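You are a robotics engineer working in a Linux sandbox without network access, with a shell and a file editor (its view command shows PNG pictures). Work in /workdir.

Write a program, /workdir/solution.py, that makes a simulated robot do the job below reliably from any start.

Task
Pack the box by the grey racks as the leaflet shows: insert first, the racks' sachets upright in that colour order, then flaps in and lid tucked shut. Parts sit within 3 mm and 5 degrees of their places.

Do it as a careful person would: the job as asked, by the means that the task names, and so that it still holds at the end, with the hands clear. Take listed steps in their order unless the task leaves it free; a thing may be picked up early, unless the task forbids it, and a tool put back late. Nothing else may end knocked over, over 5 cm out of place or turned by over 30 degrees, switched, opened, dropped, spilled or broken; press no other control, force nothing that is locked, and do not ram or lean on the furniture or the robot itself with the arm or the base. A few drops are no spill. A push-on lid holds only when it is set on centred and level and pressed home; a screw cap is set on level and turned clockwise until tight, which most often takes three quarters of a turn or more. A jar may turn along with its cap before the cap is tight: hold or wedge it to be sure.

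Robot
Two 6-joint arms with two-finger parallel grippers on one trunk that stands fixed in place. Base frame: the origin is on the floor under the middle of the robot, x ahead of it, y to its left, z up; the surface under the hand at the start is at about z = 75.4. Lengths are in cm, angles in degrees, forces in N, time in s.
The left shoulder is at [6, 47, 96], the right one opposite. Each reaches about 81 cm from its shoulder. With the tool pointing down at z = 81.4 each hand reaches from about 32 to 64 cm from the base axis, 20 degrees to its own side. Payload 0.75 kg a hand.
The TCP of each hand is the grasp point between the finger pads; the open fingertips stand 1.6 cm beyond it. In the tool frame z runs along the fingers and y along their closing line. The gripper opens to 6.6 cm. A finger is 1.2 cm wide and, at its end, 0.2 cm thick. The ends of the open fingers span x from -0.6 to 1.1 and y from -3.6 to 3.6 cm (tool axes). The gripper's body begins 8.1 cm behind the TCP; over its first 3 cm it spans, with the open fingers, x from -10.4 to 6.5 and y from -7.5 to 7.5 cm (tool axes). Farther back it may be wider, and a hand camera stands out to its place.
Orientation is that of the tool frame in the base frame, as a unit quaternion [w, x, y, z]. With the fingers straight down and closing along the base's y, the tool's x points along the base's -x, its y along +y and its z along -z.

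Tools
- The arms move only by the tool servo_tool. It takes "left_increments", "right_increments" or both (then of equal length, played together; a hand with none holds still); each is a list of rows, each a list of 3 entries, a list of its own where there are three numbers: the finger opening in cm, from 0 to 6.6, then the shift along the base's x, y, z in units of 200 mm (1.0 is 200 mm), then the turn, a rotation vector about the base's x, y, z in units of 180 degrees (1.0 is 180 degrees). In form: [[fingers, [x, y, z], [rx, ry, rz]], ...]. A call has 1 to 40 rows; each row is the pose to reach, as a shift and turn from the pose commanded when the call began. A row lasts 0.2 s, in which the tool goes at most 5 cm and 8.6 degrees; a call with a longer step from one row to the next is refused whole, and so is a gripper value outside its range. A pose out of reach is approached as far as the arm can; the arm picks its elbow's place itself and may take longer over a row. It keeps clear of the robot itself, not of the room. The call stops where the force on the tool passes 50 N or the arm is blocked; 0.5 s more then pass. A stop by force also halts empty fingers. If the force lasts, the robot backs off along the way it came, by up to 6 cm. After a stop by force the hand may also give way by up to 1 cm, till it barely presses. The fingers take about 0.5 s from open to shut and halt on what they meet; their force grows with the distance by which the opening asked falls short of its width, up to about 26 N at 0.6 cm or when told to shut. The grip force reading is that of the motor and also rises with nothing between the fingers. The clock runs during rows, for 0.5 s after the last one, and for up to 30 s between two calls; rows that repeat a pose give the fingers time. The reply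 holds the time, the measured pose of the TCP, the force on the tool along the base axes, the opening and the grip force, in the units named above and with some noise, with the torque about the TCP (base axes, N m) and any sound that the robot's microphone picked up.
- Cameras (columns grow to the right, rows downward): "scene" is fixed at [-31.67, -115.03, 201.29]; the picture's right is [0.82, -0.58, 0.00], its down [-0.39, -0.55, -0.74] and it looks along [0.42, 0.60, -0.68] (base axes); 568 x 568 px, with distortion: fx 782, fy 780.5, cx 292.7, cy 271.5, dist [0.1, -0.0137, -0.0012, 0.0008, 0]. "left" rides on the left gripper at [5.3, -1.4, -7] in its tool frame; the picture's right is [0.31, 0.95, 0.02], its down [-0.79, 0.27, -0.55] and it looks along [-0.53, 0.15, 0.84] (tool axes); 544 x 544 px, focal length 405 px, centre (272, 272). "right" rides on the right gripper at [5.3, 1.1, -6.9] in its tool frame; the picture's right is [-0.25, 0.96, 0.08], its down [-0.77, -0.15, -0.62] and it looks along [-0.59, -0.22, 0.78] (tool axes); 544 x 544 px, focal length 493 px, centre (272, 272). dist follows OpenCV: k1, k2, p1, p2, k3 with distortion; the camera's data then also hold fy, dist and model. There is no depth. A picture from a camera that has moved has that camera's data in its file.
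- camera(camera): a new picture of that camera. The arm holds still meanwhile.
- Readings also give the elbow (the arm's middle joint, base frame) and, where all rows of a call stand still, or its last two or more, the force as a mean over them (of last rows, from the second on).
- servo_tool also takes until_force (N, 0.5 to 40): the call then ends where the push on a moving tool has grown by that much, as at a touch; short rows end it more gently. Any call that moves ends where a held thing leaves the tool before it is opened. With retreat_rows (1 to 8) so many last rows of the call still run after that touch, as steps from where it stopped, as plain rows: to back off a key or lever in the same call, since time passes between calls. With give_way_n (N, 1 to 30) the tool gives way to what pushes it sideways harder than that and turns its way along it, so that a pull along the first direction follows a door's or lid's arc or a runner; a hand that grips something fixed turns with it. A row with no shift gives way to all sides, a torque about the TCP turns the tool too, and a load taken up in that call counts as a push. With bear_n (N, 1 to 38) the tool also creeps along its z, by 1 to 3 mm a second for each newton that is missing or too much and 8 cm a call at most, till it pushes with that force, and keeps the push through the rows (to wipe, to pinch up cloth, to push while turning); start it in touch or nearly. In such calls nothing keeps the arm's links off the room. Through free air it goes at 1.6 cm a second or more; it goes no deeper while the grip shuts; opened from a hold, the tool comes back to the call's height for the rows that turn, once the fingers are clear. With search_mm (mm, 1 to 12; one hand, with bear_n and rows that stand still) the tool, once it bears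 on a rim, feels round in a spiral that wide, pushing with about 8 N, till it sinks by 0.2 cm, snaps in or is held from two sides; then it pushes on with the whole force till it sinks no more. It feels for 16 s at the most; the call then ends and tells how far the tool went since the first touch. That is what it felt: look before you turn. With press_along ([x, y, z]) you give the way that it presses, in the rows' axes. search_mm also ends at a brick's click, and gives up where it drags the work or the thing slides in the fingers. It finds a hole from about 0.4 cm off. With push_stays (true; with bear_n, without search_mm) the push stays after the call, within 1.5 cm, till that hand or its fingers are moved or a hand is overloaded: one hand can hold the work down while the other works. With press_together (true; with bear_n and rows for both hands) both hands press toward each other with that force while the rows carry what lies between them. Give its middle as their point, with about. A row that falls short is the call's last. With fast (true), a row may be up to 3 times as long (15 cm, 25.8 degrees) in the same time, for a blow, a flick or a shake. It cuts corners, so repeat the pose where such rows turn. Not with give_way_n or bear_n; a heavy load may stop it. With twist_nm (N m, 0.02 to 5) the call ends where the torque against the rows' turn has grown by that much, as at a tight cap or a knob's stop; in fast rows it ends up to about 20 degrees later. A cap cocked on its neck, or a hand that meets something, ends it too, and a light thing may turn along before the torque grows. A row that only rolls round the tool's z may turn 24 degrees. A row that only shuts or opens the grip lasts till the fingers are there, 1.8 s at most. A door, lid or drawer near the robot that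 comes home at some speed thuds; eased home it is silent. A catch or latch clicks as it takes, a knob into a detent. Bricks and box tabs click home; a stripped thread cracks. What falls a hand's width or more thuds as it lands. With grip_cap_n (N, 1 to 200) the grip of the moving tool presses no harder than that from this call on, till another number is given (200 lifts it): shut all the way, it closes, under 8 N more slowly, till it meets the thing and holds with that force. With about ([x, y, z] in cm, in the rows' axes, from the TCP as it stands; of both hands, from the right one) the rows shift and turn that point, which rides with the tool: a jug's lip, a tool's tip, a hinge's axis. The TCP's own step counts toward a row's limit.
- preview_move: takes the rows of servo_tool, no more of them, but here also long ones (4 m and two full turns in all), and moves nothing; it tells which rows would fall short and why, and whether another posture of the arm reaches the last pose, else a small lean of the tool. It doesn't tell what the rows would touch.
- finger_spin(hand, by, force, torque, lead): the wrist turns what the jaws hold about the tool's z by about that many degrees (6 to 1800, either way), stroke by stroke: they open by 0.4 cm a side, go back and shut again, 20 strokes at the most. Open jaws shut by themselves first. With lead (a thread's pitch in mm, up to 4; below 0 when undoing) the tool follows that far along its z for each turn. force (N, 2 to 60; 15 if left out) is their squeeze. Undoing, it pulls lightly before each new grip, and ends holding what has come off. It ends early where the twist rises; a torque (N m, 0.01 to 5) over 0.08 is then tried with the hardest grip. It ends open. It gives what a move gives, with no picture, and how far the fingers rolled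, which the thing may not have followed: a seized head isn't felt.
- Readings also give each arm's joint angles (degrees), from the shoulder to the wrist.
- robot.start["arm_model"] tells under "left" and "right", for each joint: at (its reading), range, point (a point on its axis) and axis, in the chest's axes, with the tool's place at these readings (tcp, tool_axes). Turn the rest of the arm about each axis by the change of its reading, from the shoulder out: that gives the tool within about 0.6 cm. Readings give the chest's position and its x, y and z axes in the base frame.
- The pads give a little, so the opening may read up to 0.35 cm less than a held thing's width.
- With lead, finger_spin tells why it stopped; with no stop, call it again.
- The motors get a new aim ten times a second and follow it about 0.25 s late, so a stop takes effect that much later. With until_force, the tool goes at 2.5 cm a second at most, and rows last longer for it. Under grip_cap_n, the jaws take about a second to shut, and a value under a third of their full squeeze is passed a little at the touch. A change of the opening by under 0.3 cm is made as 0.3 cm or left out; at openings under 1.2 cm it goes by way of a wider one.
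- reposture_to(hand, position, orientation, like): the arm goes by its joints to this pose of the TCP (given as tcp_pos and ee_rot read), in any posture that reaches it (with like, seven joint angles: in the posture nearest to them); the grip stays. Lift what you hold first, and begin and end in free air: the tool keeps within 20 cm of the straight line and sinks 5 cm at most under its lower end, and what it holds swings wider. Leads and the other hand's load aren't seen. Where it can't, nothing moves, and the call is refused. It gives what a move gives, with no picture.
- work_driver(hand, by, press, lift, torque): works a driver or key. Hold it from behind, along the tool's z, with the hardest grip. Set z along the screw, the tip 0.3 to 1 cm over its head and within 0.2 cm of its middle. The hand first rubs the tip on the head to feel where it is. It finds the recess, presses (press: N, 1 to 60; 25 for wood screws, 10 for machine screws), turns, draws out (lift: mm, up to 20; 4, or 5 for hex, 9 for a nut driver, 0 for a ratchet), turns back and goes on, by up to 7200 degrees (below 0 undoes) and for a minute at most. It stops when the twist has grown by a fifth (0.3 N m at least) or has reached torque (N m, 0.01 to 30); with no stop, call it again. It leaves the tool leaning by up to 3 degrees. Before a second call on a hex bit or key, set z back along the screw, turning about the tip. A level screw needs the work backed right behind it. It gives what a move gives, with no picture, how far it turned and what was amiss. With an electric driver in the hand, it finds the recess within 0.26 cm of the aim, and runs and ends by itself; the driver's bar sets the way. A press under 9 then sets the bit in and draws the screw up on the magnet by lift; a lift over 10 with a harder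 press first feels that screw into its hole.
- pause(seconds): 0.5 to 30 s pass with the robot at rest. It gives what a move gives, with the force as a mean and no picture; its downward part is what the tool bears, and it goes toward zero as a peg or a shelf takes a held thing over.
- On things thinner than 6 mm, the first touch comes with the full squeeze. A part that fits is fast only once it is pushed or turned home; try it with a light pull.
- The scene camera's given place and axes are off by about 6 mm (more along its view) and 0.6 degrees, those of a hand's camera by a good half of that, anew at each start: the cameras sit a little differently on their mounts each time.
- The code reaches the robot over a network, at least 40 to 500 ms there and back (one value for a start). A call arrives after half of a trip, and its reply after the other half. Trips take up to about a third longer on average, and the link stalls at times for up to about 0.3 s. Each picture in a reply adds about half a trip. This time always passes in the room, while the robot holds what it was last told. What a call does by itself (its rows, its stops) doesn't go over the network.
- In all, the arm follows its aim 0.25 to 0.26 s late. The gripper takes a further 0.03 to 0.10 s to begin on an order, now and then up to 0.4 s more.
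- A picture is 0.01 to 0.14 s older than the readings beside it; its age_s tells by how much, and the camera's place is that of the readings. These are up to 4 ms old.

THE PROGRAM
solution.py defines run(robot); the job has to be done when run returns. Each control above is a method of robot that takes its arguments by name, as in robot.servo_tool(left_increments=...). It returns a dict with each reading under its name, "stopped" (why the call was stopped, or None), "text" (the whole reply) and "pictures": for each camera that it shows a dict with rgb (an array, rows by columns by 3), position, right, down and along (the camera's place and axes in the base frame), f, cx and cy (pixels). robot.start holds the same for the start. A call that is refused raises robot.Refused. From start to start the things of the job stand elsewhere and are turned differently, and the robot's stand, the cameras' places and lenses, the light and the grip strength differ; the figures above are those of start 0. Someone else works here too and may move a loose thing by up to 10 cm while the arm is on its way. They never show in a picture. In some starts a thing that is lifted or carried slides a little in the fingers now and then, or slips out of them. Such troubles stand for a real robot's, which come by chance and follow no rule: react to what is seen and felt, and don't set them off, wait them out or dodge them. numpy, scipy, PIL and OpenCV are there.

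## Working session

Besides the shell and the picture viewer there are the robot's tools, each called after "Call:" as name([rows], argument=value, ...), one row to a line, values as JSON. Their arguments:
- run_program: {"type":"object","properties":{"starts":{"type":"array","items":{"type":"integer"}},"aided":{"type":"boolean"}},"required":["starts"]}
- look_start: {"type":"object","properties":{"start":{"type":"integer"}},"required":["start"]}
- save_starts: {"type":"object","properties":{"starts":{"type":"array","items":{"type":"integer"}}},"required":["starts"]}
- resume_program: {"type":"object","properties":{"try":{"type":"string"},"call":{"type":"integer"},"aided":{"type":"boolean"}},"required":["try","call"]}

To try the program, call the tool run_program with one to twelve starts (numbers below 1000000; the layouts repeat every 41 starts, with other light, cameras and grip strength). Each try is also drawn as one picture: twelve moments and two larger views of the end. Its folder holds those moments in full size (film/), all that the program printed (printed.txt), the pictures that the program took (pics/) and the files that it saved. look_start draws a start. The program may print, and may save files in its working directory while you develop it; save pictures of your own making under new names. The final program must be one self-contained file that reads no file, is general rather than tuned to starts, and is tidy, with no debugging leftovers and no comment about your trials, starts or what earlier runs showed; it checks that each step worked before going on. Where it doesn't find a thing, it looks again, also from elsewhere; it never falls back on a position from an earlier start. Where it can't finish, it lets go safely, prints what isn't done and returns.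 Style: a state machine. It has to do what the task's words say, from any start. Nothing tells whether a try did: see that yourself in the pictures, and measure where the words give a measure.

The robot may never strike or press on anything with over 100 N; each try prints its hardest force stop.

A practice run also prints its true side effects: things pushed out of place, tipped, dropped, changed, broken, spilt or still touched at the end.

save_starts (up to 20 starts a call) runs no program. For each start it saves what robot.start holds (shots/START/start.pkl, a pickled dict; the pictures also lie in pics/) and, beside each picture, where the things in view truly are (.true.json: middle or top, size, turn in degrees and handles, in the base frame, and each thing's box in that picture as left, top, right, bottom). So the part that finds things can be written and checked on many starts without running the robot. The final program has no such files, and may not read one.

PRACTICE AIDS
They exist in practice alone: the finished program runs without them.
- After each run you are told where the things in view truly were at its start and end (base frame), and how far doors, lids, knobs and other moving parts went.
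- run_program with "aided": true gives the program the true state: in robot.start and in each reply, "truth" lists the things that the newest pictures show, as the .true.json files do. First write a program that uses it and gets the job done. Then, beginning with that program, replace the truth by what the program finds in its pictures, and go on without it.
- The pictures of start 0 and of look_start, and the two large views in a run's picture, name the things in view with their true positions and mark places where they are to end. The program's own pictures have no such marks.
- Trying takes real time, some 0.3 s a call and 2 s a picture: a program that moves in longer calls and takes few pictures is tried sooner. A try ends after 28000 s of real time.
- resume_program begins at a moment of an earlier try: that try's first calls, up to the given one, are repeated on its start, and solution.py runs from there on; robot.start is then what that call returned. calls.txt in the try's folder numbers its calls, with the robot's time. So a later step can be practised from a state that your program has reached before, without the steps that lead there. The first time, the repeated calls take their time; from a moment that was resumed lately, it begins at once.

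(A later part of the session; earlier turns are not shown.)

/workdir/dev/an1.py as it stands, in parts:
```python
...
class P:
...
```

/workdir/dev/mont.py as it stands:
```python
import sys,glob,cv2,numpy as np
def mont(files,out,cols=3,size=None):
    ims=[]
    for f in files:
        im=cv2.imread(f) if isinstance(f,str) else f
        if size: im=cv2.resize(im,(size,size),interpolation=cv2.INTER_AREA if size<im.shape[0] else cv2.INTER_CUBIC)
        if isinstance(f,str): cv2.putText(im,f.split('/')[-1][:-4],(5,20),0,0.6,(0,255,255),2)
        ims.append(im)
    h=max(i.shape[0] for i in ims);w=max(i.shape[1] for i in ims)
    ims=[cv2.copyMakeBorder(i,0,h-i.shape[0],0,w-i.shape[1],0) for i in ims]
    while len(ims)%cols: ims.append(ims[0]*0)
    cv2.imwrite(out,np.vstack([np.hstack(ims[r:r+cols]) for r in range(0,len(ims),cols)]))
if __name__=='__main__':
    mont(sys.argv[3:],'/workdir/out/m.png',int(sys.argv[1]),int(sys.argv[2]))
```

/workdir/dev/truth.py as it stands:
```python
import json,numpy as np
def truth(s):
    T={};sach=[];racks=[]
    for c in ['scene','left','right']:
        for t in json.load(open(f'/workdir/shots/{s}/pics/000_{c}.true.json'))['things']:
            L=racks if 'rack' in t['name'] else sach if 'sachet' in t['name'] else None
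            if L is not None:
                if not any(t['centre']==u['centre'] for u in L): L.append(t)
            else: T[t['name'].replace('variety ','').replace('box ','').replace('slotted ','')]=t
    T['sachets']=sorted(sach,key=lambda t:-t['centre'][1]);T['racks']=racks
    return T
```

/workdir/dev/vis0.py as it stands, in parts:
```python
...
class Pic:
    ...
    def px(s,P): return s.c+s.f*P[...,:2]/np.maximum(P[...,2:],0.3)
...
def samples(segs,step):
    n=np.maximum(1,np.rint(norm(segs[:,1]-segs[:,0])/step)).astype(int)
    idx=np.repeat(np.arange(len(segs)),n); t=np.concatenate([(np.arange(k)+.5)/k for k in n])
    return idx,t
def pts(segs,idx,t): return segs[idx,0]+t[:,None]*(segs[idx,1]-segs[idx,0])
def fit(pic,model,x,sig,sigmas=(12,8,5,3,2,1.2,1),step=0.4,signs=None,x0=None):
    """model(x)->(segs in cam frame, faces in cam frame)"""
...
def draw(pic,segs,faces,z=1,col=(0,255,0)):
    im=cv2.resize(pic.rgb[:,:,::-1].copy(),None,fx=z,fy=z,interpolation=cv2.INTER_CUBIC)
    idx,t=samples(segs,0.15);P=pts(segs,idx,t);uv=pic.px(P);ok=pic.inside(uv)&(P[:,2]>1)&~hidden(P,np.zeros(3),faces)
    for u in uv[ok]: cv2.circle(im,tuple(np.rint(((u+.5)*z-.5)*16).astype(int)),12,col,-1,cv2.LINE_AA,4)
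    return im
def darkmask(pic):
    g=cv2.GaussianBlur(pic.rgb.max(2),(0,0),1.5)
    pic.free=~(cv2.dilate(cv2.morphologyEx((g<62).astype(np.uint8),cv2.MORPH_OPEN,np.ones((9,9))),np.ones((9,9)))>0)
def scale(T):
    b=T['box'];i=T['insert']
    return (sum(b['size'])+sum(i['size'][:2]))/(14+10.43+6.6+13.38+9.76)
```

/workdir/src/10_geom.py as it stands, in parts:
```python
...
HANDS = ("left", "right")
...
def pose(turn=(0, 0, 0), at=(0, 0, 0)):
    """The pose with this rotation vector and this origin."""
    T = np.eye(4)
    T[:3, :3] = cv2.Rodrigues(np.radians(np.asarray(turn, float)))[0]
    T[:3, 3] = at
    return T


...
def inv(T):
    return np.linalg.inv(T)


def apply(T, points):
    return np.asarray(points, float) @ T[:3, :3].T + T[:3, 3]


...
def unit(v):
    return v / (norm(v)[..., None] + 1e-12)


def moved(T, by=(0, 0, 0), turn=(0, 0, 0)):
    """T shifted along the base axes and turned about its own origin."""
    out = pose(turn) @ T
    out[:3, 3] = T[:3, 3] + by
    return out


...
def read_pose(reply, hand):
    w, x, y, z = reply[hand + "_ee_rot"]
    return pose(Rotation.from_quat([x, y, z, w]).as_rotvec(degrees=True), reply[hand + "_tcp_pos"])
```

View /workdir/out/m.png

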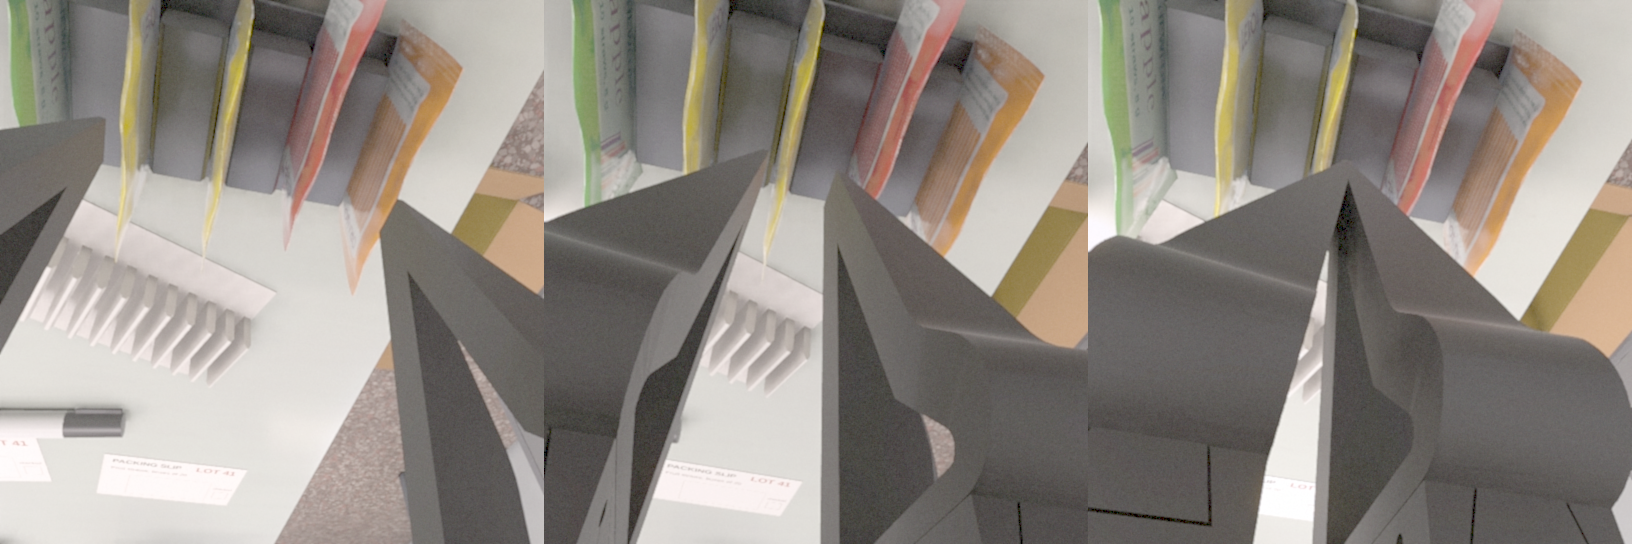

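```bash
cd /workdir; cat > dev/fing.py <<'E'
exec(open('/workdir/dev/vis0.py').read())
from scipy.optimize import least_squares
from scipy.sparse import lil_matrix
def fsegs(g,w):
    xa,xb,xb2,y2,yo,xo2,yo2,zb=g
    h=np.array([[[xo2,yo2,-0.6],[xa,yo,1.6]],[[xa,0,1.6],[xb,0,zb]],[[xb,0,zb],[xb2,y2,-2.0]]])+[0,w/2,0]
    return np.concatenate([h,(h*[1,-1,1])[:,::-1]])
g=np.array([.7,-.3,-1.2,0,0.15,1.3,0.9,1.6])
data=[]
for s in range(40):
    r=pickle.load(open(f'shots/{s}/start.pkl','rb'))
    for h in HANDS:
        p=Pic(r['pictures'][h]);data.append((s,h,p,inv(read_pose(r,h))@p.cam,r[h+'_gripper_width']))
def cam(M,x): return inv(moved(M,x[:3],x[3:]))
X={}
for it in range(3):
    obs=[];ims=[]
    for s,h,p,M,w in data:
        S=fsegs(g,w)
        idx,t=samples(S,0.15);P=pts(S,idx,t);P2=pts(S,idx,t+.01)
        G=np.array(list(itertools.product(*[np.arange(-1.2,1.21,.15)]*3)))
        uv=p.px(apply(inv(M),P[None]-G[:,None]));d=unit(p.px(apply(inv(M),P2))-p.px(apply(inv(M),P)));n=np.stack([d[:,1],-d[:,0]],1)
        L=p.log.mean(2)
        def at(u): u=np.rint(u).astype(int).clip(0,543);return L[u[...,1],u[...,0]]
        sc=np.clip(at(uv+5*n)-at(uv-5*n),-.3,.3).mean(1)
        if it==0 and s==0: print(sc.max(),sc.min()); SG=1 if sc.max()>-sc.min() else -1
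        x=np.r_[G[np.argmax(SG*sc)],0,0,0]
        x,q,o=fit(p,lambda x:(apply(cam(M,x),S),[]),x,[.5,.5,.5,.3,.3,.3],(8,5,3,2,1.5) if it<2 else (5,3,2,1,1),step=.15,signs=np.full(6,SG),x0=np.zeros(6))
        if q>.6: obs.append((p,M,w,x,o))
        if s in(1,5,9): ims.append(draw(p,apply(cam(M,x),S),[]))
    def res(z):
        R=[]
        for i,(p,M,w,x,o) in enumerate(obs):
            x=z[8+6*i:14+6*i]
            R.append(np.r_[((p.px(pts(apply(cam(M,x),fsegs(z[:8],w)),o['idx'],o['t']))-o['uv'])*o['n']).sum(1)*o['W'],x/[.35,.35,.35,.25,.25,.25]])
        return R
    z=np.r_[g,np.concatenate([o[3] for o in obs])];R=res(z);sp=lil_matrix((sum(map(len,R)),len(z)));k=0
    for i,r in enumerate(R): sp[k:k+len(r),:8]=1;sp[k:k+len(r),8+6*i:14+6*i]=1;k+=len(r)
    sol=least_squares(lambda z:np.concatenate(res(z)),z,jac_sparsity=sp,x_scale='jac',max_nfev=30);g=sol.x[:8];xs=sol.x[8:].reshape(-1,6)
    print(len(obs),SG,g.round(3).tolist(),sol.fun.std(),xs.mean(0),xs.std(0),np.abs(xs).max(0))
mont(ims,'out/m.png',3)
E
time python3 dev/fing.py
```

```text
0.047262896 -0.25864947
0.07880739 -0.23377645
80 -1 [0.832, -0.166, -0.95, -0.001, 0.061, 1.346, 0.872, 1.604] 0.6226210659231596 [-0.   -0.04  0.09  0.04  0.    0.02] [0.26 0.25 0.36 0.27 0.19 0.27] [0.79 0.7  1.14 1.   0.47 0.62]
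80 -1 [0.812, -0.183, -1.153, 0.145, 0.091, 1.278, 1.006, 1.602] 0.5018747477393284 [ 0.   -0.03  0.04  0.06  0.    0.04] [0.27 0.24 0.38 0.26 0.21 0.26] [0.82 0.71 1.12 0.92 0.88 0.89]
80 -1 [0.761, -0.207, -1.45, 0.324, 0.222, 1.213, 1.172, 1.601] 0.2793303753398809 [ 0.   -0.04  0.04  0.03  0.    0.02] [0.27 0.23 0.38 0.15 0.14 0.18] [0.83 0.71 1.13 0.54 0.45 0.47]
real	0m12.320s
user	0m10.800s
sys	0m1.645s
```

View /workdir/out/m.png

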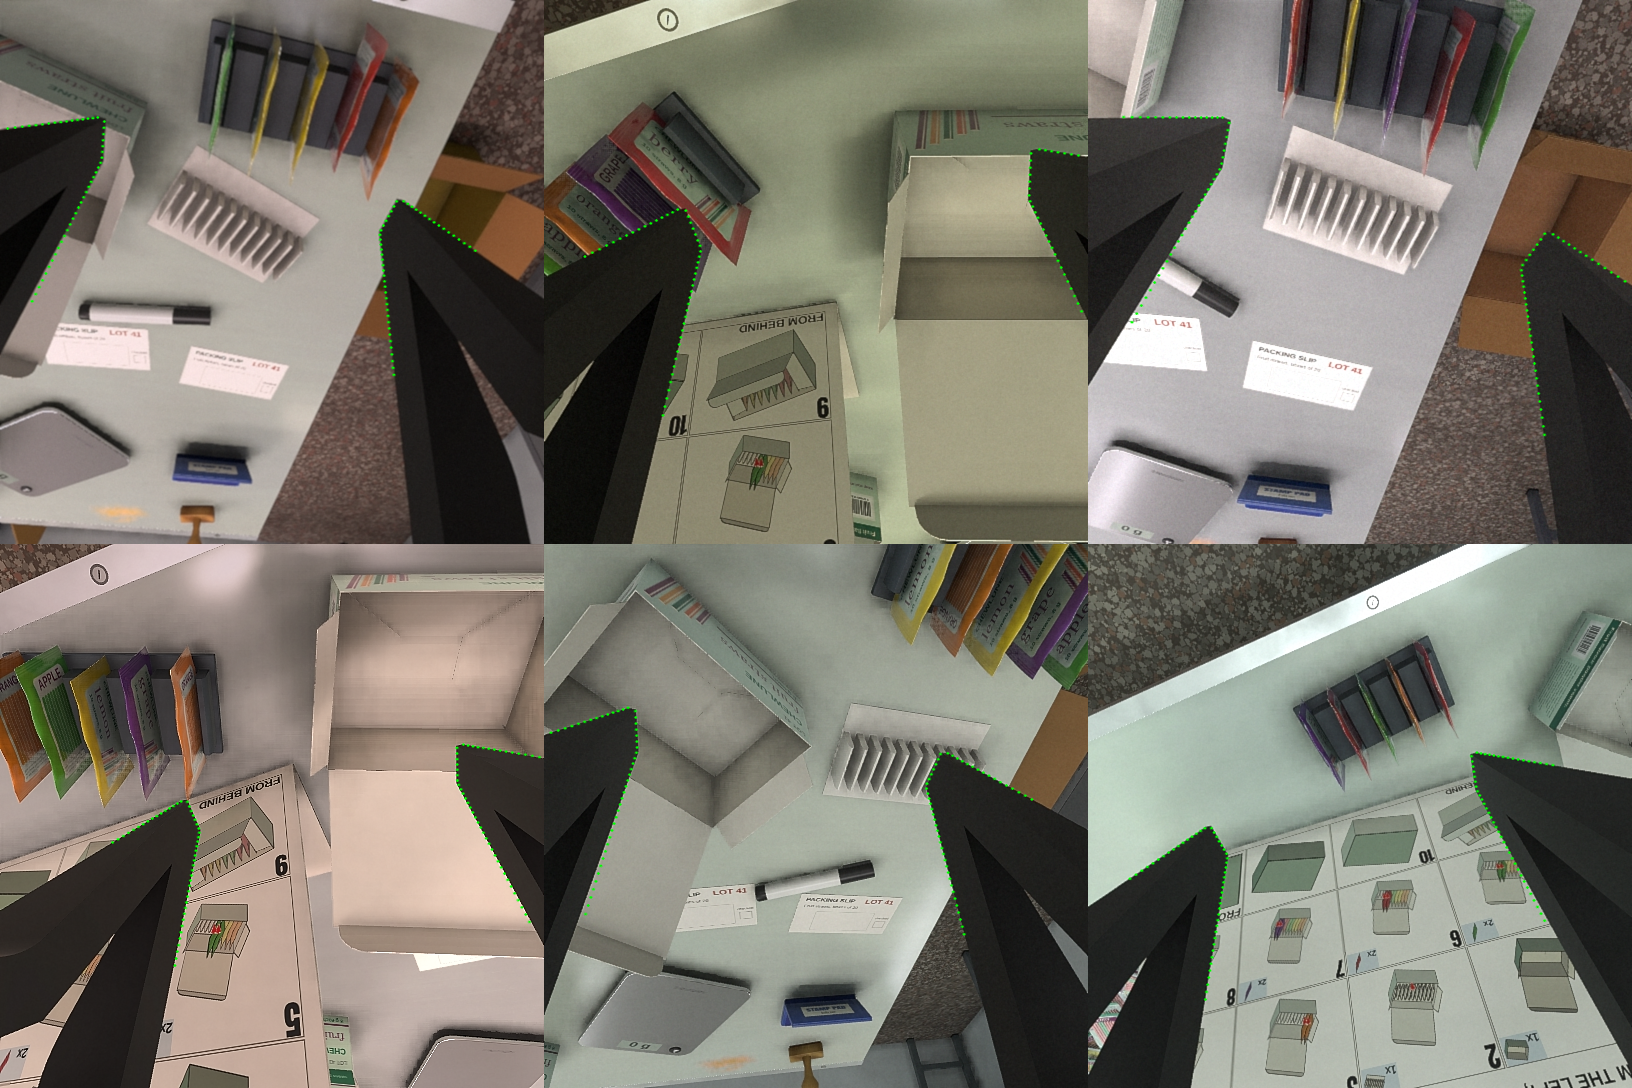

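```bash
cd /workdir; cat >> dev/vis0.py <<'E'
def shape_step(items,g,gsig):
    """items: (pic, f(g,x)->segs cam, x, x0, sig, obs)"""
    H=np.diag(np.array(gsig,float)**-2.);b=np.zeros(len(g));rr=[]
    for p,f,x,x0,sig,o in items:
        def r(z): return np.r_[((p.px(pts(f(z[:len(g)],z[len(g):]),o['idx'],o['t']))-o['uv'])*o['n']).sum(1)*np.sqrt(o['W']),(z[len(g):]-x0)/sig]
        z=np.r_[g,x];r0=r(z);J=np.stack([(r(z+1e-4*e)-r0)/1e-4 for e in np.eye(len(z))],1)
        A,B=J[:,:len(g)],J[:,len(g):];Pm=lambda v:v-B@np.linalg.solve(B.T@B,B.T@v)
        H+=A.T@Pm(A);b-=A.T@Pm(r0);rr.append(r0[:-len(x)])
    return g+np.linalg.solve(H,b),np.concatenate(rr).std()
def fsegs(g,w):
    xa,xb,xb2,y2,yo,xo2,yo2,zb=g
    h=np.array([[[xo2,yo2,-0.6],[xa,yo,1.6]],[[xa,0,1.6],[xb,0,zb]],[[xb,0,zb],[xb2,y2,-2.0]]])+[0,w/2,0]
    return np.concatenate([h,(h*[1,-1,1])[:,::-1]])
def calib(r,h,g,ret=False):
    p=Pic(r['pictures'][h]);M=inv(read_pose(r,h))@p.cam;w=r[h+'_gripper_width']
    S=fsegs(g,w)
    idx,t=samples(S,0.15);P=pts(S,idx,t);P2=pts(S,idx,t+.01)
    G=np.array(list(itertools.product(*[np.arange(-1.2,1.21,.15)]*3)))
    uv=p.px(apply(inv(M),P[None]-G[:,None]));d=unit(p.px(apply(inv(M),P2))-p.px(apply(inv(M),P)));n=np.stack([d[:,1],-d[:,0]],1)
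    L=p.log.mean(2)
    def at(u): u=np.rint(u).astype(int).clip(0,543);return L[u[...,1],u[...,0]]
    sc=np.clip(at(uv+5*n)-at(uv-5*n),-.3,.3).mean(1)
    x=np.r_[G[np.argmin(sc)],0,0,0]
    f=lambda g,x:apply(inv(moved(M,x[:3],x[3:])),fsegs(g,w))
    sig=np.array([.3,.3,.35,.22,.22,.22])
    x,q,o=fit(p,lambda x:(f(g,x),[]),x,sig,(5,3,2,1,1),step=.15,signs=np.full(6,-1),x0=np.zeros(6))
    if ret: return (p,f,x,np.zeros(6),sig,o)
    return moved(M,x[:3],x[3:])
E
cat > dev/fing.py <<'E'
exec(open('/workdir/dev/vis0.py').read())
g=np.array([0.761, -0.207, -1.45, 0.324, 0.222, 1.213, 1.172, 1.601])
for it in range(3):
    items=[calib(pickle.load(open(f'shots/{s}/start.pkl','rb')),h,g,True) for s in range(40) for h in HANDS]
    g,rms=shape_step(items,g,[1]*8);xs=np.array([i[2] for i in items]);print(g.round(3).tolist(),rms,xs.mean(0),xs.std(0),min(i[5]['W'].mean() for i in items))
L=pickle.load(open('runs/005_start1/log.pkl','rb'))
for i in (0,4,5,9,10,11,12): it=calib(L[i],'left',g,True);print(it[2],it[5]['W'].mean(),L[i]['left_gripper_width'])
E
time python3 dev/fing.py
```

```text
[0.757, -0.21, -1.501, 0.356, 0.233, 1.205, 1.186, 1.599] 0.2582360019275112 [-0.   -0.04  0.04  0.02  0.02  0.01] [0.27 0.23 0.38 0.11 0.05 0.13] 0.7834265911246723
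[0.757, -0.211, -1.502, 0.357, 0.231, 1.203, 1.189, 1.598] 0.2215170123339159 [ 0.   -0.04  0.04  0.01  0.    0.01] [0.27 0.23 0.38 0.1  0.05 0.13] 0.7846360855744167
[0.757, -0.211, -1.502, 0.357, 0.231, 1.203, 1.189, 1.598] 0.22090563399423496 [ 0.   -0.04  0.04  0.01  0.    0.01] [0.27 0.23 0.38 0.1  0.05 0.13] 0.7846835657399525
[ 0.55  0.17 -0.5   0.12  0.01 -0.15] 0.9225363387683754 6.61
[ 0.57  0.19 -0.51  0.08  0.05 -0.21] 0.9288745276369956 6.61
[ 0.52  0.12 -0.5   0.05  0.02 -0.15] 0.9292120916112135 6.61
[ 0.54  0.21 -0.53  0.15  0.02 -0.25] 0.921193711990496 6.61
[ 0.55  0.16 -0.52  0.05  0.02 -0.04] 0.904579289241636 1.56
[ 0.39  0.07  0.07 -0.14  0.02  0.05] 0.6085158465643347 0.0
[ 0.56  0.22 -0.47  0.18  0.02 -0.29] 0.9070446864578162 6.57
real	0m11.194s
user	0m9.735s
sys	0m1.605s
```

```bash
cd /workdir; cat > dev/boxfit.py <<'E'
exec(open('/workdir/dev/vis0.py').read())
FG=[0.757, -0.211, -1.502, 0.357, 0.231, 1.203, 1.189, 1.598]
def mir(S): S=np.array(S,float); return np.concatenate([S,S*[1,-1,1]])
def boxm(g):
    hf,hs,hb,fz,lw,lx,lz,tx,tz,dy,dz,d0,d1,d2,d3,band,w,lw0=g; l=6.98
    S=np.concatenate([[[[-w,-l,hf],[-w,l,hf]],[[w,-l,hb],[w,l,hb]],[[-w,-l,fz],[-w,l,fz]],[[w,-l,fz],[w,l,fz]],[[lx,-6.6,lz],[lx,6.6,lz]],[[tx,-5.8,tz],[tx,5.8,tz]]],
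      mir([[[-w,l,hs],[w,l,hs]],[[-w,l,fz],[w,l,fz]],[[-w,l,0],[-w,l,hs]],[[w,l,0],[w,l,hs]],[[w,lw0,hb],[lx,lw,lz]],[[d0,dy,dz],[d1,dy,dz]],[[d2,l,hs],[d0,dy,dz]],[[d3,l,hs],[d1,dy,dz]],[[-w,l+.08,band],[w,l+.08,band]]])])
    F=np.concatenate([[[[-w,-l,0],[-w,l,0],[-w,-l,hf]],[[w,-l,0],[w,l,0],[w,-l,hb]],[[w,-lw,hb],[w,lw,hb],[lx,-lw,lz]],[[lx,-lw,lz],[lx,lw,lz],[tx,-lw,tz]]],
      mir([[[-w,l,0],[w,l,0],[-w,l,hs]],[[d2,l,hs],[d3,l,hs],[d2,dy,dz]]])])
    return S,F
def insm(g):
    pitch,rl,tw,bw,sh,pw,pl=g;top=2.7;S=[];F=[]
    for i in range(-5,6):
        y=i*pitch
        for s in(1,-1):
            S+=[[[-rl,y+s*tw,top],[rl,y+s*tw,top]],[[-rl,y+s*bw,sh],[rl,y+s*bw,sh]]]+[[[e*rl,y+s*bw,0.3],[e*rl,y+s*bw,sh]] for e in(1,-1)]
            F+=[[[-rl-.02,y+s*bw,0],[rl+.02,y+s*bw,0],[-rl-.02,y+s*bw,sh]]]
        F+=[[[-rl,y,0],[rl,y,0],[-rl,y,top]]]
    for s in (1,-1): S+=[[[s*pw,-pl,.05],[s*pw,pl,.05]]]+[[[e*pw,s*pl,.05],[e*rl,s*pl,.05]] for e in(1,-1)]
    return np.array(S,float),np.array(F,float)
if __name__=='__main__':
  kind=sys.argv[1]
  mod,g={'box':(boxm,np.array([6.6,6.6,6.7,.05,6.98,9.49,15.97,9.05,17.8,8.15,8.8,-4.3,4.8,-4.3,4.8,5.2,5.19,6.98])),'insert':(insm,np.array([1.28,2.3,.1,.27,2.3,4.88,6.69]))}[kind]
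  data=[]
  for s in (0,25,8):
    L=pickle.load(open(f'runs/006_start{s}/log.pkl','rb'));T=truth(s);k=scale(T);M={h:calib(L[0],h,FG) for h in HANDS}
    b=T[kind];B=pose((0,0,b['yaw']+90),b['centre'][:2]+[T['box']['centre'][2]-3.3*k])
    for r in L[1:]:
        if r['tag']==kind:
            h=list(r['pictures'])[0];p=Pic(r['pictures'][h]);darkmask(p);data.append([s,h,p,read_pose(r,h),M[h],B,k,np.zeros(6),r])
  sig=np.array([1,1,1,4,4,4.])
  for it in range(4):
    items=[];ims=[];out=[]
    for d in data:
        s,h,p,H,M,B,k,x,r=d
        def T(x,H=H,M=M,B=B): return inv(moved(H,x[:3],x[3:])@M)@B
        S,F=mod(g)
        mo=lambda x:(apply(T(x),S*k),apply(T(x),F*k))
        if it==0:
            c=[fit(p,mo,np.random.randn(6)*[.4,.4,.4,2,2,2],sig,(20,12,8,5,3,2) if kind=='box' else (8,5,3,2),x0=np.zeros(6),step=.8) for _ in range(6 if kind=='box' else 30)];x=max(c,key=lambda c:c[1])[0]
        x,q,o=fit(p,mo,x,sig,(5,4) if it==0 else (3,2,1.5),x0=np.zeros(6));d[7]=x
        if q>.55: items.append((p,lambda g,x,T=T,k=k:apply(T(x),mod(g)[0]*k),x,np.zeros(6),sig,o))
        ims.append(draw(p,*mo(x)));out.append((s,h,np.array(r[h+'_joint angles'])[[0,1,3,4,5,6]],x,q,H,o['H']))
    g,rms=shape_step(items,g,[.1]*len(g));print(len(items),len(data),g.round(3).tolist(),rms)
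  pickle.dump(out,open(f'out/{kind}err.pkl','wb'))
  for o in out:
      if o[0]==25 or kind!='box':print(*o[:4],round(o[4],2))
  mont([ims[i] for i in ([0,2,37,42,65,75] if kind=='box' else [0,1,8,9,13,16])],'out/m.png',3)
E
time python3 dev/boxfit.py box
```

```text
108 108 [6.561, 6.544, 6.72, 0.131, 6.94, 9.447, 15.985, 9.068, 17.872, 8.192, 8.796, -4.009, 4.568, -4.344, 4.872, 5.2, 5.182, 6.928] 0.9763503448116597
108 108 [6.724, 6.519, 6.729, 0.112, 6.912, 9.479, 15.943, 9.088, 17.843, 8.184, 8.769, -3.875, 4.528, -4.332, 4.905, 5.2, 5.193, 6.89] 0.5277457501820757
108 108 [6.78, 6.515, 6.734, 0.108, 6.905, 9.493, 15.929, 9.095, 17.835, 8.175, 8.772, -3.849, 4.523, -4.323, 4.916, 5.2, 5.194, 6.881] 0.450585470705394
108 108 [6.797, 6.517, 6.738, 0.111, 6.903, 9.496, 15.929, 9.092, 17.838, 8.172, 8.777, -3.846, 4.523, -4.32, 4.919, 5.2, 5.194, 6.879] 0.4480366541775528
25 left [60.2 36.9 54.5 -0.1 88.6 57.2] [-0.16 -0.09 -0.11 -0.52  0.57  4.12] 0.86
25 left [57.4 30.  70.5 -6.  67.7 26. ] [-0.16 -0.06 -0.1  -0.9   0.8   4.34] 0.88
25 left [ 48.3  25.1  73.5  10.6  64.8 -27.7] [-0.08  0.09 -0.04 -0.81  1.46  3.84] 0.91
25 left [ 46.8  37.2  46.5  10.3  89.4 -56.2] [-0.09  0.11  0.   -0.32  0.99  4.1 ] 0.89
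25 left [ 66.3  44.   48.  -20.6  87.7  83.7] [-0.14 -0.1  -0.18 -1.74  0.21  3.88] 0.88
25 left [ 67.4  31.7  73.2 -34.1  64.6  76.2] [-0.18  0.06 -0.24 -2.46  0.52  3.43] 0.88
25 left [ 61.4  34.7  63.1 -18.1  70.6  63.1] [-0.13  0.   -0.14 -1.85  0.77  3.85] 0.87
25 left [ 61.2  38.8  66.1 -18.4  64.9  64.5] [-0.16 -0.02 -0.19 -1.57  0.57  4.06] 0.86
25 left [ 60.8  40.4  69.8 -19.2  59.9  66.1] [-0.08  0.04 -0.17 -1.75  0.78  4.03] 0.89
25 left [ 60.9  40.3  63.3 -18.5  69.9  63.1] [-0.1   0.03 -0.18 -1.68  0.56  3.96] 0.86
25 left [ 60.9  40.3  63.3 -18.5  69.9  63.1] [-0.15 -0.   -0.18 -1.56  0.39  3.99] 0.86
25 left [ 60.9  40.1  63.3 -18.5  69.9  63.1] [-0.15 -0.01 -0.15 -1.62  0.47  4.13] 0.87
25 left [ 60.9  40.   63.3 -18.5  69.8  63. ] [-0.14 -0.01 -0.15 -1.73  0.44  4.01] 0.87
25 left [ 60.8  39.5  64.1 -18.5  69.3  62.9] [-0.04  0.05 -0.16 -1.82  0.8   4.13] 0.85
25 left [ 60.7  39.1  64.8 -18.5  68.9  62.9] [-0.05  0.07 -0.18 -1.91  0.69  4.01] 0.86
25 left [ 60.7  39.   64.8 -18.5  68.9  62.9] [-0.04  0.07 -0.2  -1.82  0.68  3.99] 0.87
25 left [ 60.7  39.   64.7 -18.5  69.1  62.9] [-0.07  0.06 -0.18 -1.85  0.71  3.95] 0.85
25 left [ 60.7  39.   64.  -18.5  69.5  62.9] [-0.07 -0.   -0.18 -1.87  0.66  4.05] 0.86
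25 left [ 60.8  39.   63.5 -18.5  69.7  62.9] [-0.15 -0.02 -0.16 -1.6   0.47  4.09] 0.84
25 left [ 60.9  39.   62.7 -18.5  70.   62.9] [-0.15 -0.05 -0.16 -1.59  0.49  4.12] 0.87
25 left [ 60.9  39.   61.9 -18.4  70.2  62.7] [-0.14 -0.04 -0.16 -1.56  0.55  3.98] 0.88
25 left [ 60.6  39.1  61.4 -18.3  70.3  62.3] [-0.14 -0.02 -0.14 -1.68  0.62  4.14] 0.87
25 left [ 60.3  39.5  60.5 -18.2  70.6  61.9] [-0.12 -0.04 -0.19 -1.66  0.68  4.16] 0.86
25 left [ 60.3  39.5  60.5 -18.2  70.6  62. ] [-0.13 -0.03 -0.18 -1.69  0.67  4.08] 0.87
25 left [ 60.6  39.5  60.8 -18.2  70.6  62.2] [-0.14 -0.03 -0.14 -1.66  0.49  4.12] 0.86
25 left [ 60.9  39.5  61.  -18.2  70.6  62.6] [-0.14 -0.06 -0.14 -1.51  0.5   4.14] 0.87
25 left [ 61.1  39.5  61.7 -18.3  70.5  63. ] [-0.15 -0.01 -0.17 -1.59  0.57  4.08] 0.86
25 right [61.4 42.1 41.7 -0.6 96.1 64.4] [-0.59  0.36 -0.11  2.09 -0.39  0.43] 0.86
25 right [59.4 33.8 59.9 -7.7 75.7 33.2] [-0.58  0.36 -0.04  2.17 -0.61  0.52] 0.85
25 right [ 50.5  26.6  70.    8.4  64.9 -18.8] [-0.35  0.32  0.17  1.99 -0.97 -0.21] 0.88
25 right [ 67.7  59.8  13.3 -23.8 108.4  82.4] [-0.39  0.97 -0.22  2.75 -0.66  1.07] 0.86
25 right [ 68.5  36.3  63.9 -33.5  71.8  79.6] [-0.77  0.4  -0.26  1.8  -0.04  1.2 ] 0.87
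25 right [ 62.5  39.8  53.3 -18.7  76.7  68.6] [-0.65  0.42 -0.16  1.92 -0.37  0.88] 0.85
25 right [ 62.1  43.2  57.9 -19.2  70.6  70.3] [-0.61  0.41 -0.16  1.98 -0.32  0.65] 0.87
25 right [ 62.1  45.3  60.4 -19.6  66.9  72. ] [-0.56  0.44 -0.15  1.86 -0.    0.5 ] 0.88
25 right [ 62.1  45.5  53.8 -18.8  75.9  68.5] [-0.59  0.42 -0.19  2.03 -0.3   0.88] 0.88
real	0m20.848s
user	0m20.433s
sys	0m0.621s
```

View /workdir/out/m.png

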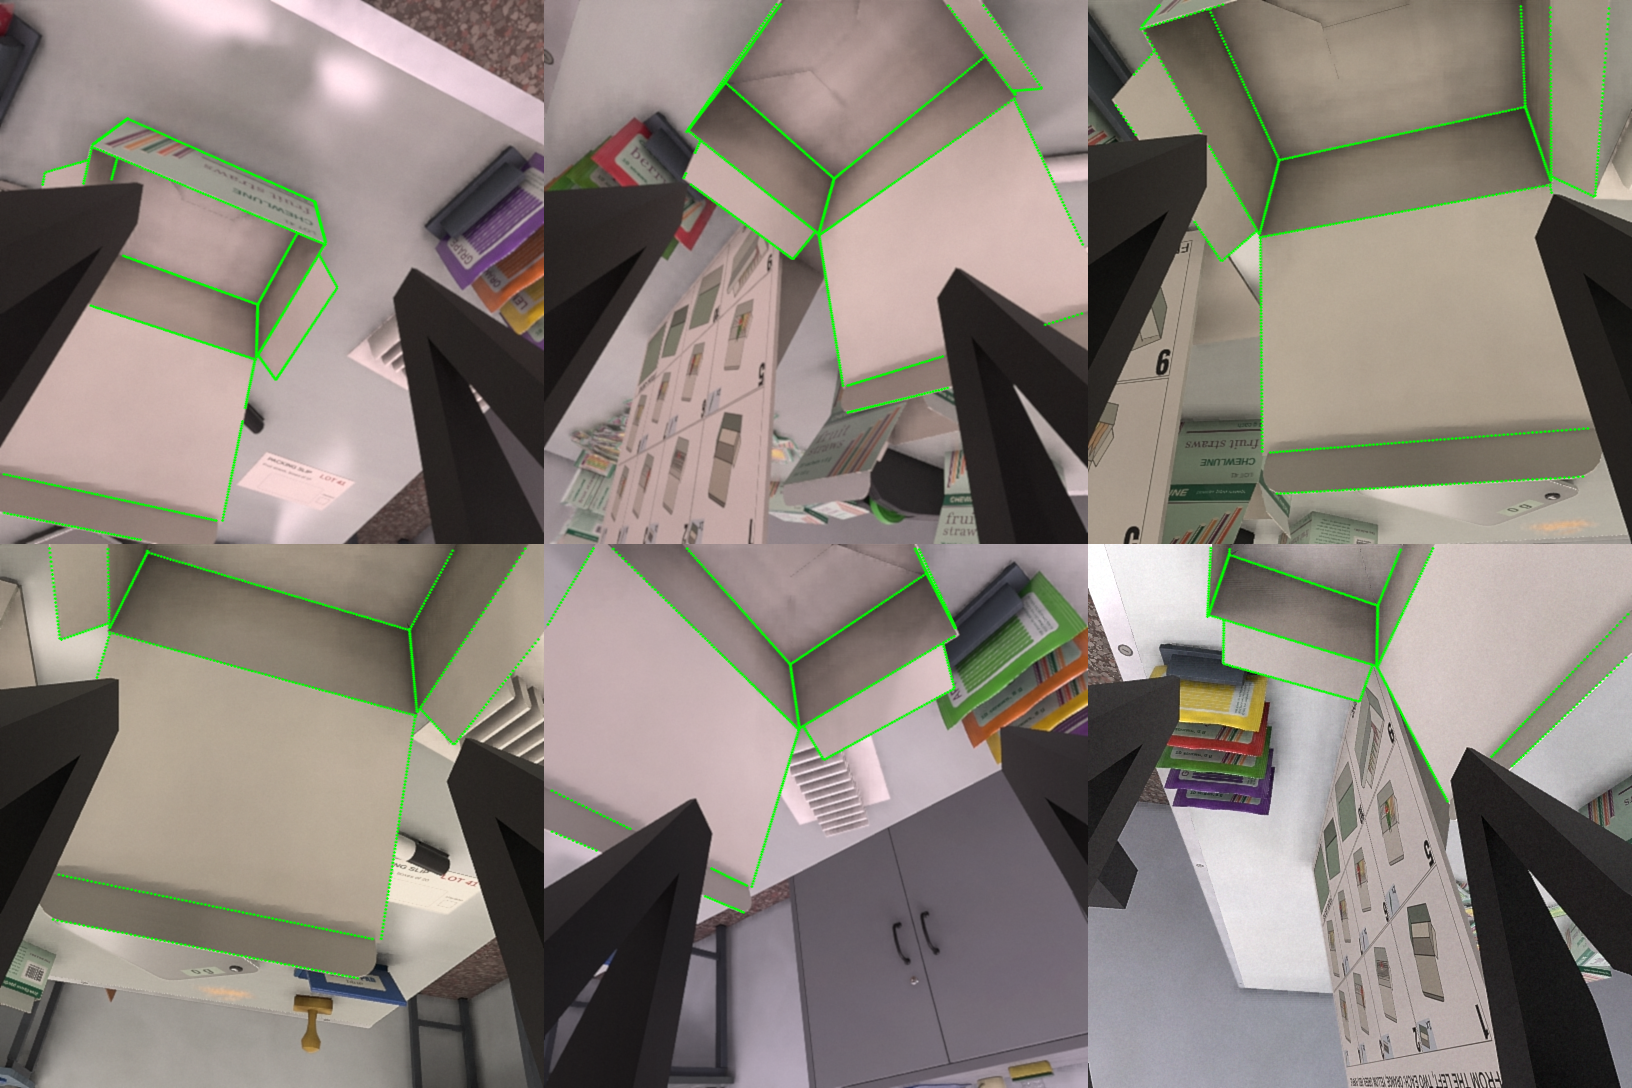

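```bash
cd /workdir; python3 - <<'E'
s=open('dev/boxfit.py').read()
s=s.replace("band,w,lw0=g; l=6.98","band,w,lw0,xf,xb,wf,lf=g; l=6.98").replace("[[[[-w,-l,hf],[-w,l,hf]],[[w,-l,hb],[w,l,hb]],[[-w,-l,fz],[-w,l,fz]],[[w,-l,fz],[w,l,fz]]","[[[[-xf,-l,hf],[-xf,l,hf]],[[xb,-l,hb],[xb,l,hb]],[[-wf,-l,0],[-wf,l,0]],[[w,-l,fz],[w,l,fz]]").replace("[[-w,l,fz],[w,l,fz]],[[-w,l,0],[-w,l,hs]],[[w,l,0],[w,l,hs]]","[[-w,lf,fz],[w,lf,fz]],[[-wf,l,0],[-xf,l,hs]],[[w,lf,0],[w,lf,hs]]")
s=s.replace("[6.6,6.6,6.7,.05,6.98,9.49,15.97,9.05,17.8,8.15,8.8,-4.3,4.8,-4.3,4.8,5.2,5.19,6.98]","[6.6, 6.517, 6.738, 0.111, 6.903, 9.496, 15.929, 9.092, 17.838, 8.172, 8.777, -3.846, 4.523, -4.32, 4.919, 5.2, 5.194, 6.879,5.1,5.19,5.19,6.95]").replace("if o[0]==25 or kind!='box':print","if kind!='box':print")
open('dev/boxfit.py','w').write(s)
E
python3 dev/boxfit.py box | tail -1; python3 dev/boxfit.py insert
```

```text
108 108 [6.464, 6.529, 6.627, -0.047, 6.941, 9.621, 15.903, 9.208, 17.83, 8.216, 8.733, -3.807, 4.599, -4.317, 4.93, 5.2, 5.297, 6.931, 5.08, 5.321, 5.19, 7.045] 0.4461198730042042
18 18 [1.306, 2.304, 0.089, 0.261, 2.285, 5.032, 6.867] 1.1803201422676322
18 18 [1.318, 2.297, 0.111, 0.277, 2.323, 5.062, 6.903] 0.912139434859989
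18 18 [1.323, 2.297, 0.115, 0.285, 2.348, 5.073, 6.923] 0.7901106790651288
18 18 [1.325, 2.296, 0.116, 0.288, 2.365, 5.076, 6.938] 0.7569535721289508
0 left [35.  18.6 78.7  1.6 82.3 19.3] [-0.98  0.56  0.68  0.76  0.85  4.35] 0.87
0 left [ 36.4  21.  101.5 -10.1  37.4  26. ] [-0.25  0.55  0.25 -0.1   2.08  4.78] 0.85
0 left [ 36.2  30.9  98.3 -11.9  33.   27.8] [-0.1   0.53  0.03  0.19  2.07  5.07] 0.83
0 left [ 28.1  29.3  95.   17.1  42.4 -44.8] [-0.2   0.44  0.23 -0.09  3.06  3.95] 0.84
0 left [ 21.4  34.7  80.3  24.6  64.7 -96.2] [0.06 0.55 0.6  0.72 3.11 3.51] 0.89
0 left [  11.3   41.1   83.4   48.7   69.1 -119.7] [ 0.24  0.55  0.65 -0.04  4.15  2.16] 0.88
25 left [33.9 22.6 71.2  2.3 86.  15. ] [-0.99  0.12  0.81 -0.67 -0.65  3.49] 0.87
25 left [35.1 25.2 95.4 -8.2 38.6 20.6] [-0.44  0.14  0.51 -1.62  0.71  3.74] 0.86
25 left [34.8 33.9 91.2 -8.2 36.7 20.3] [-0.78 -1.05  0.26 -1.62  0.52  3.68] 0.87
25 left [ 27.6  33.1  87.1  17.4  47.3 -47.5] [-0.18  0.38  0.41 -0.89  0.9   3.77] 0.87
25 left [ 21.5  39.5  69.9  23.8  70.5 -96.8] [ 0.14  0.46  0.61 -0.04  1.1   3.71] 0.89
25 left [  12.    46.9   71.3   46.1   75.5 -115.5] [0.3  0.62 0.39 0.46 2.25 3.24] 0.89
8 left [36.7 21.8 73.9  0.9 83.3 35.6] [-1.17 -0.82  1.11 -3.44 -2.04  3.1 ] 0.88
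8 left [ 38.3  23.6  97.6 -17.3  42.1  47.1] [-0.97 -0.72  0.82 -4.1  -1.28  3.06] 0.87
8 left [ 37.6  33.7  93.2 -18.2  38.7  48.1] [-0.75  0.68  0.59 -4.34 -1.03  3.09] 0.83
8 left [ 30.1  28.9  95.7  10.1  38.4 -23.4] [-0.3   0.    0.89 -3.3  -1.54  4.24] 0.87
8 left [ 22.   31.9  85.3  24.6  57.9 -82.6] [ 0.13  0.35  0.93 -2.03 -1.32  4.61] 0.88
8 left [  11.5   35.3   94.9   56.7   56.4 -116.3] [ 0.32  1.1   0.34 -0.4  -0.19  5.08] 0.9
```

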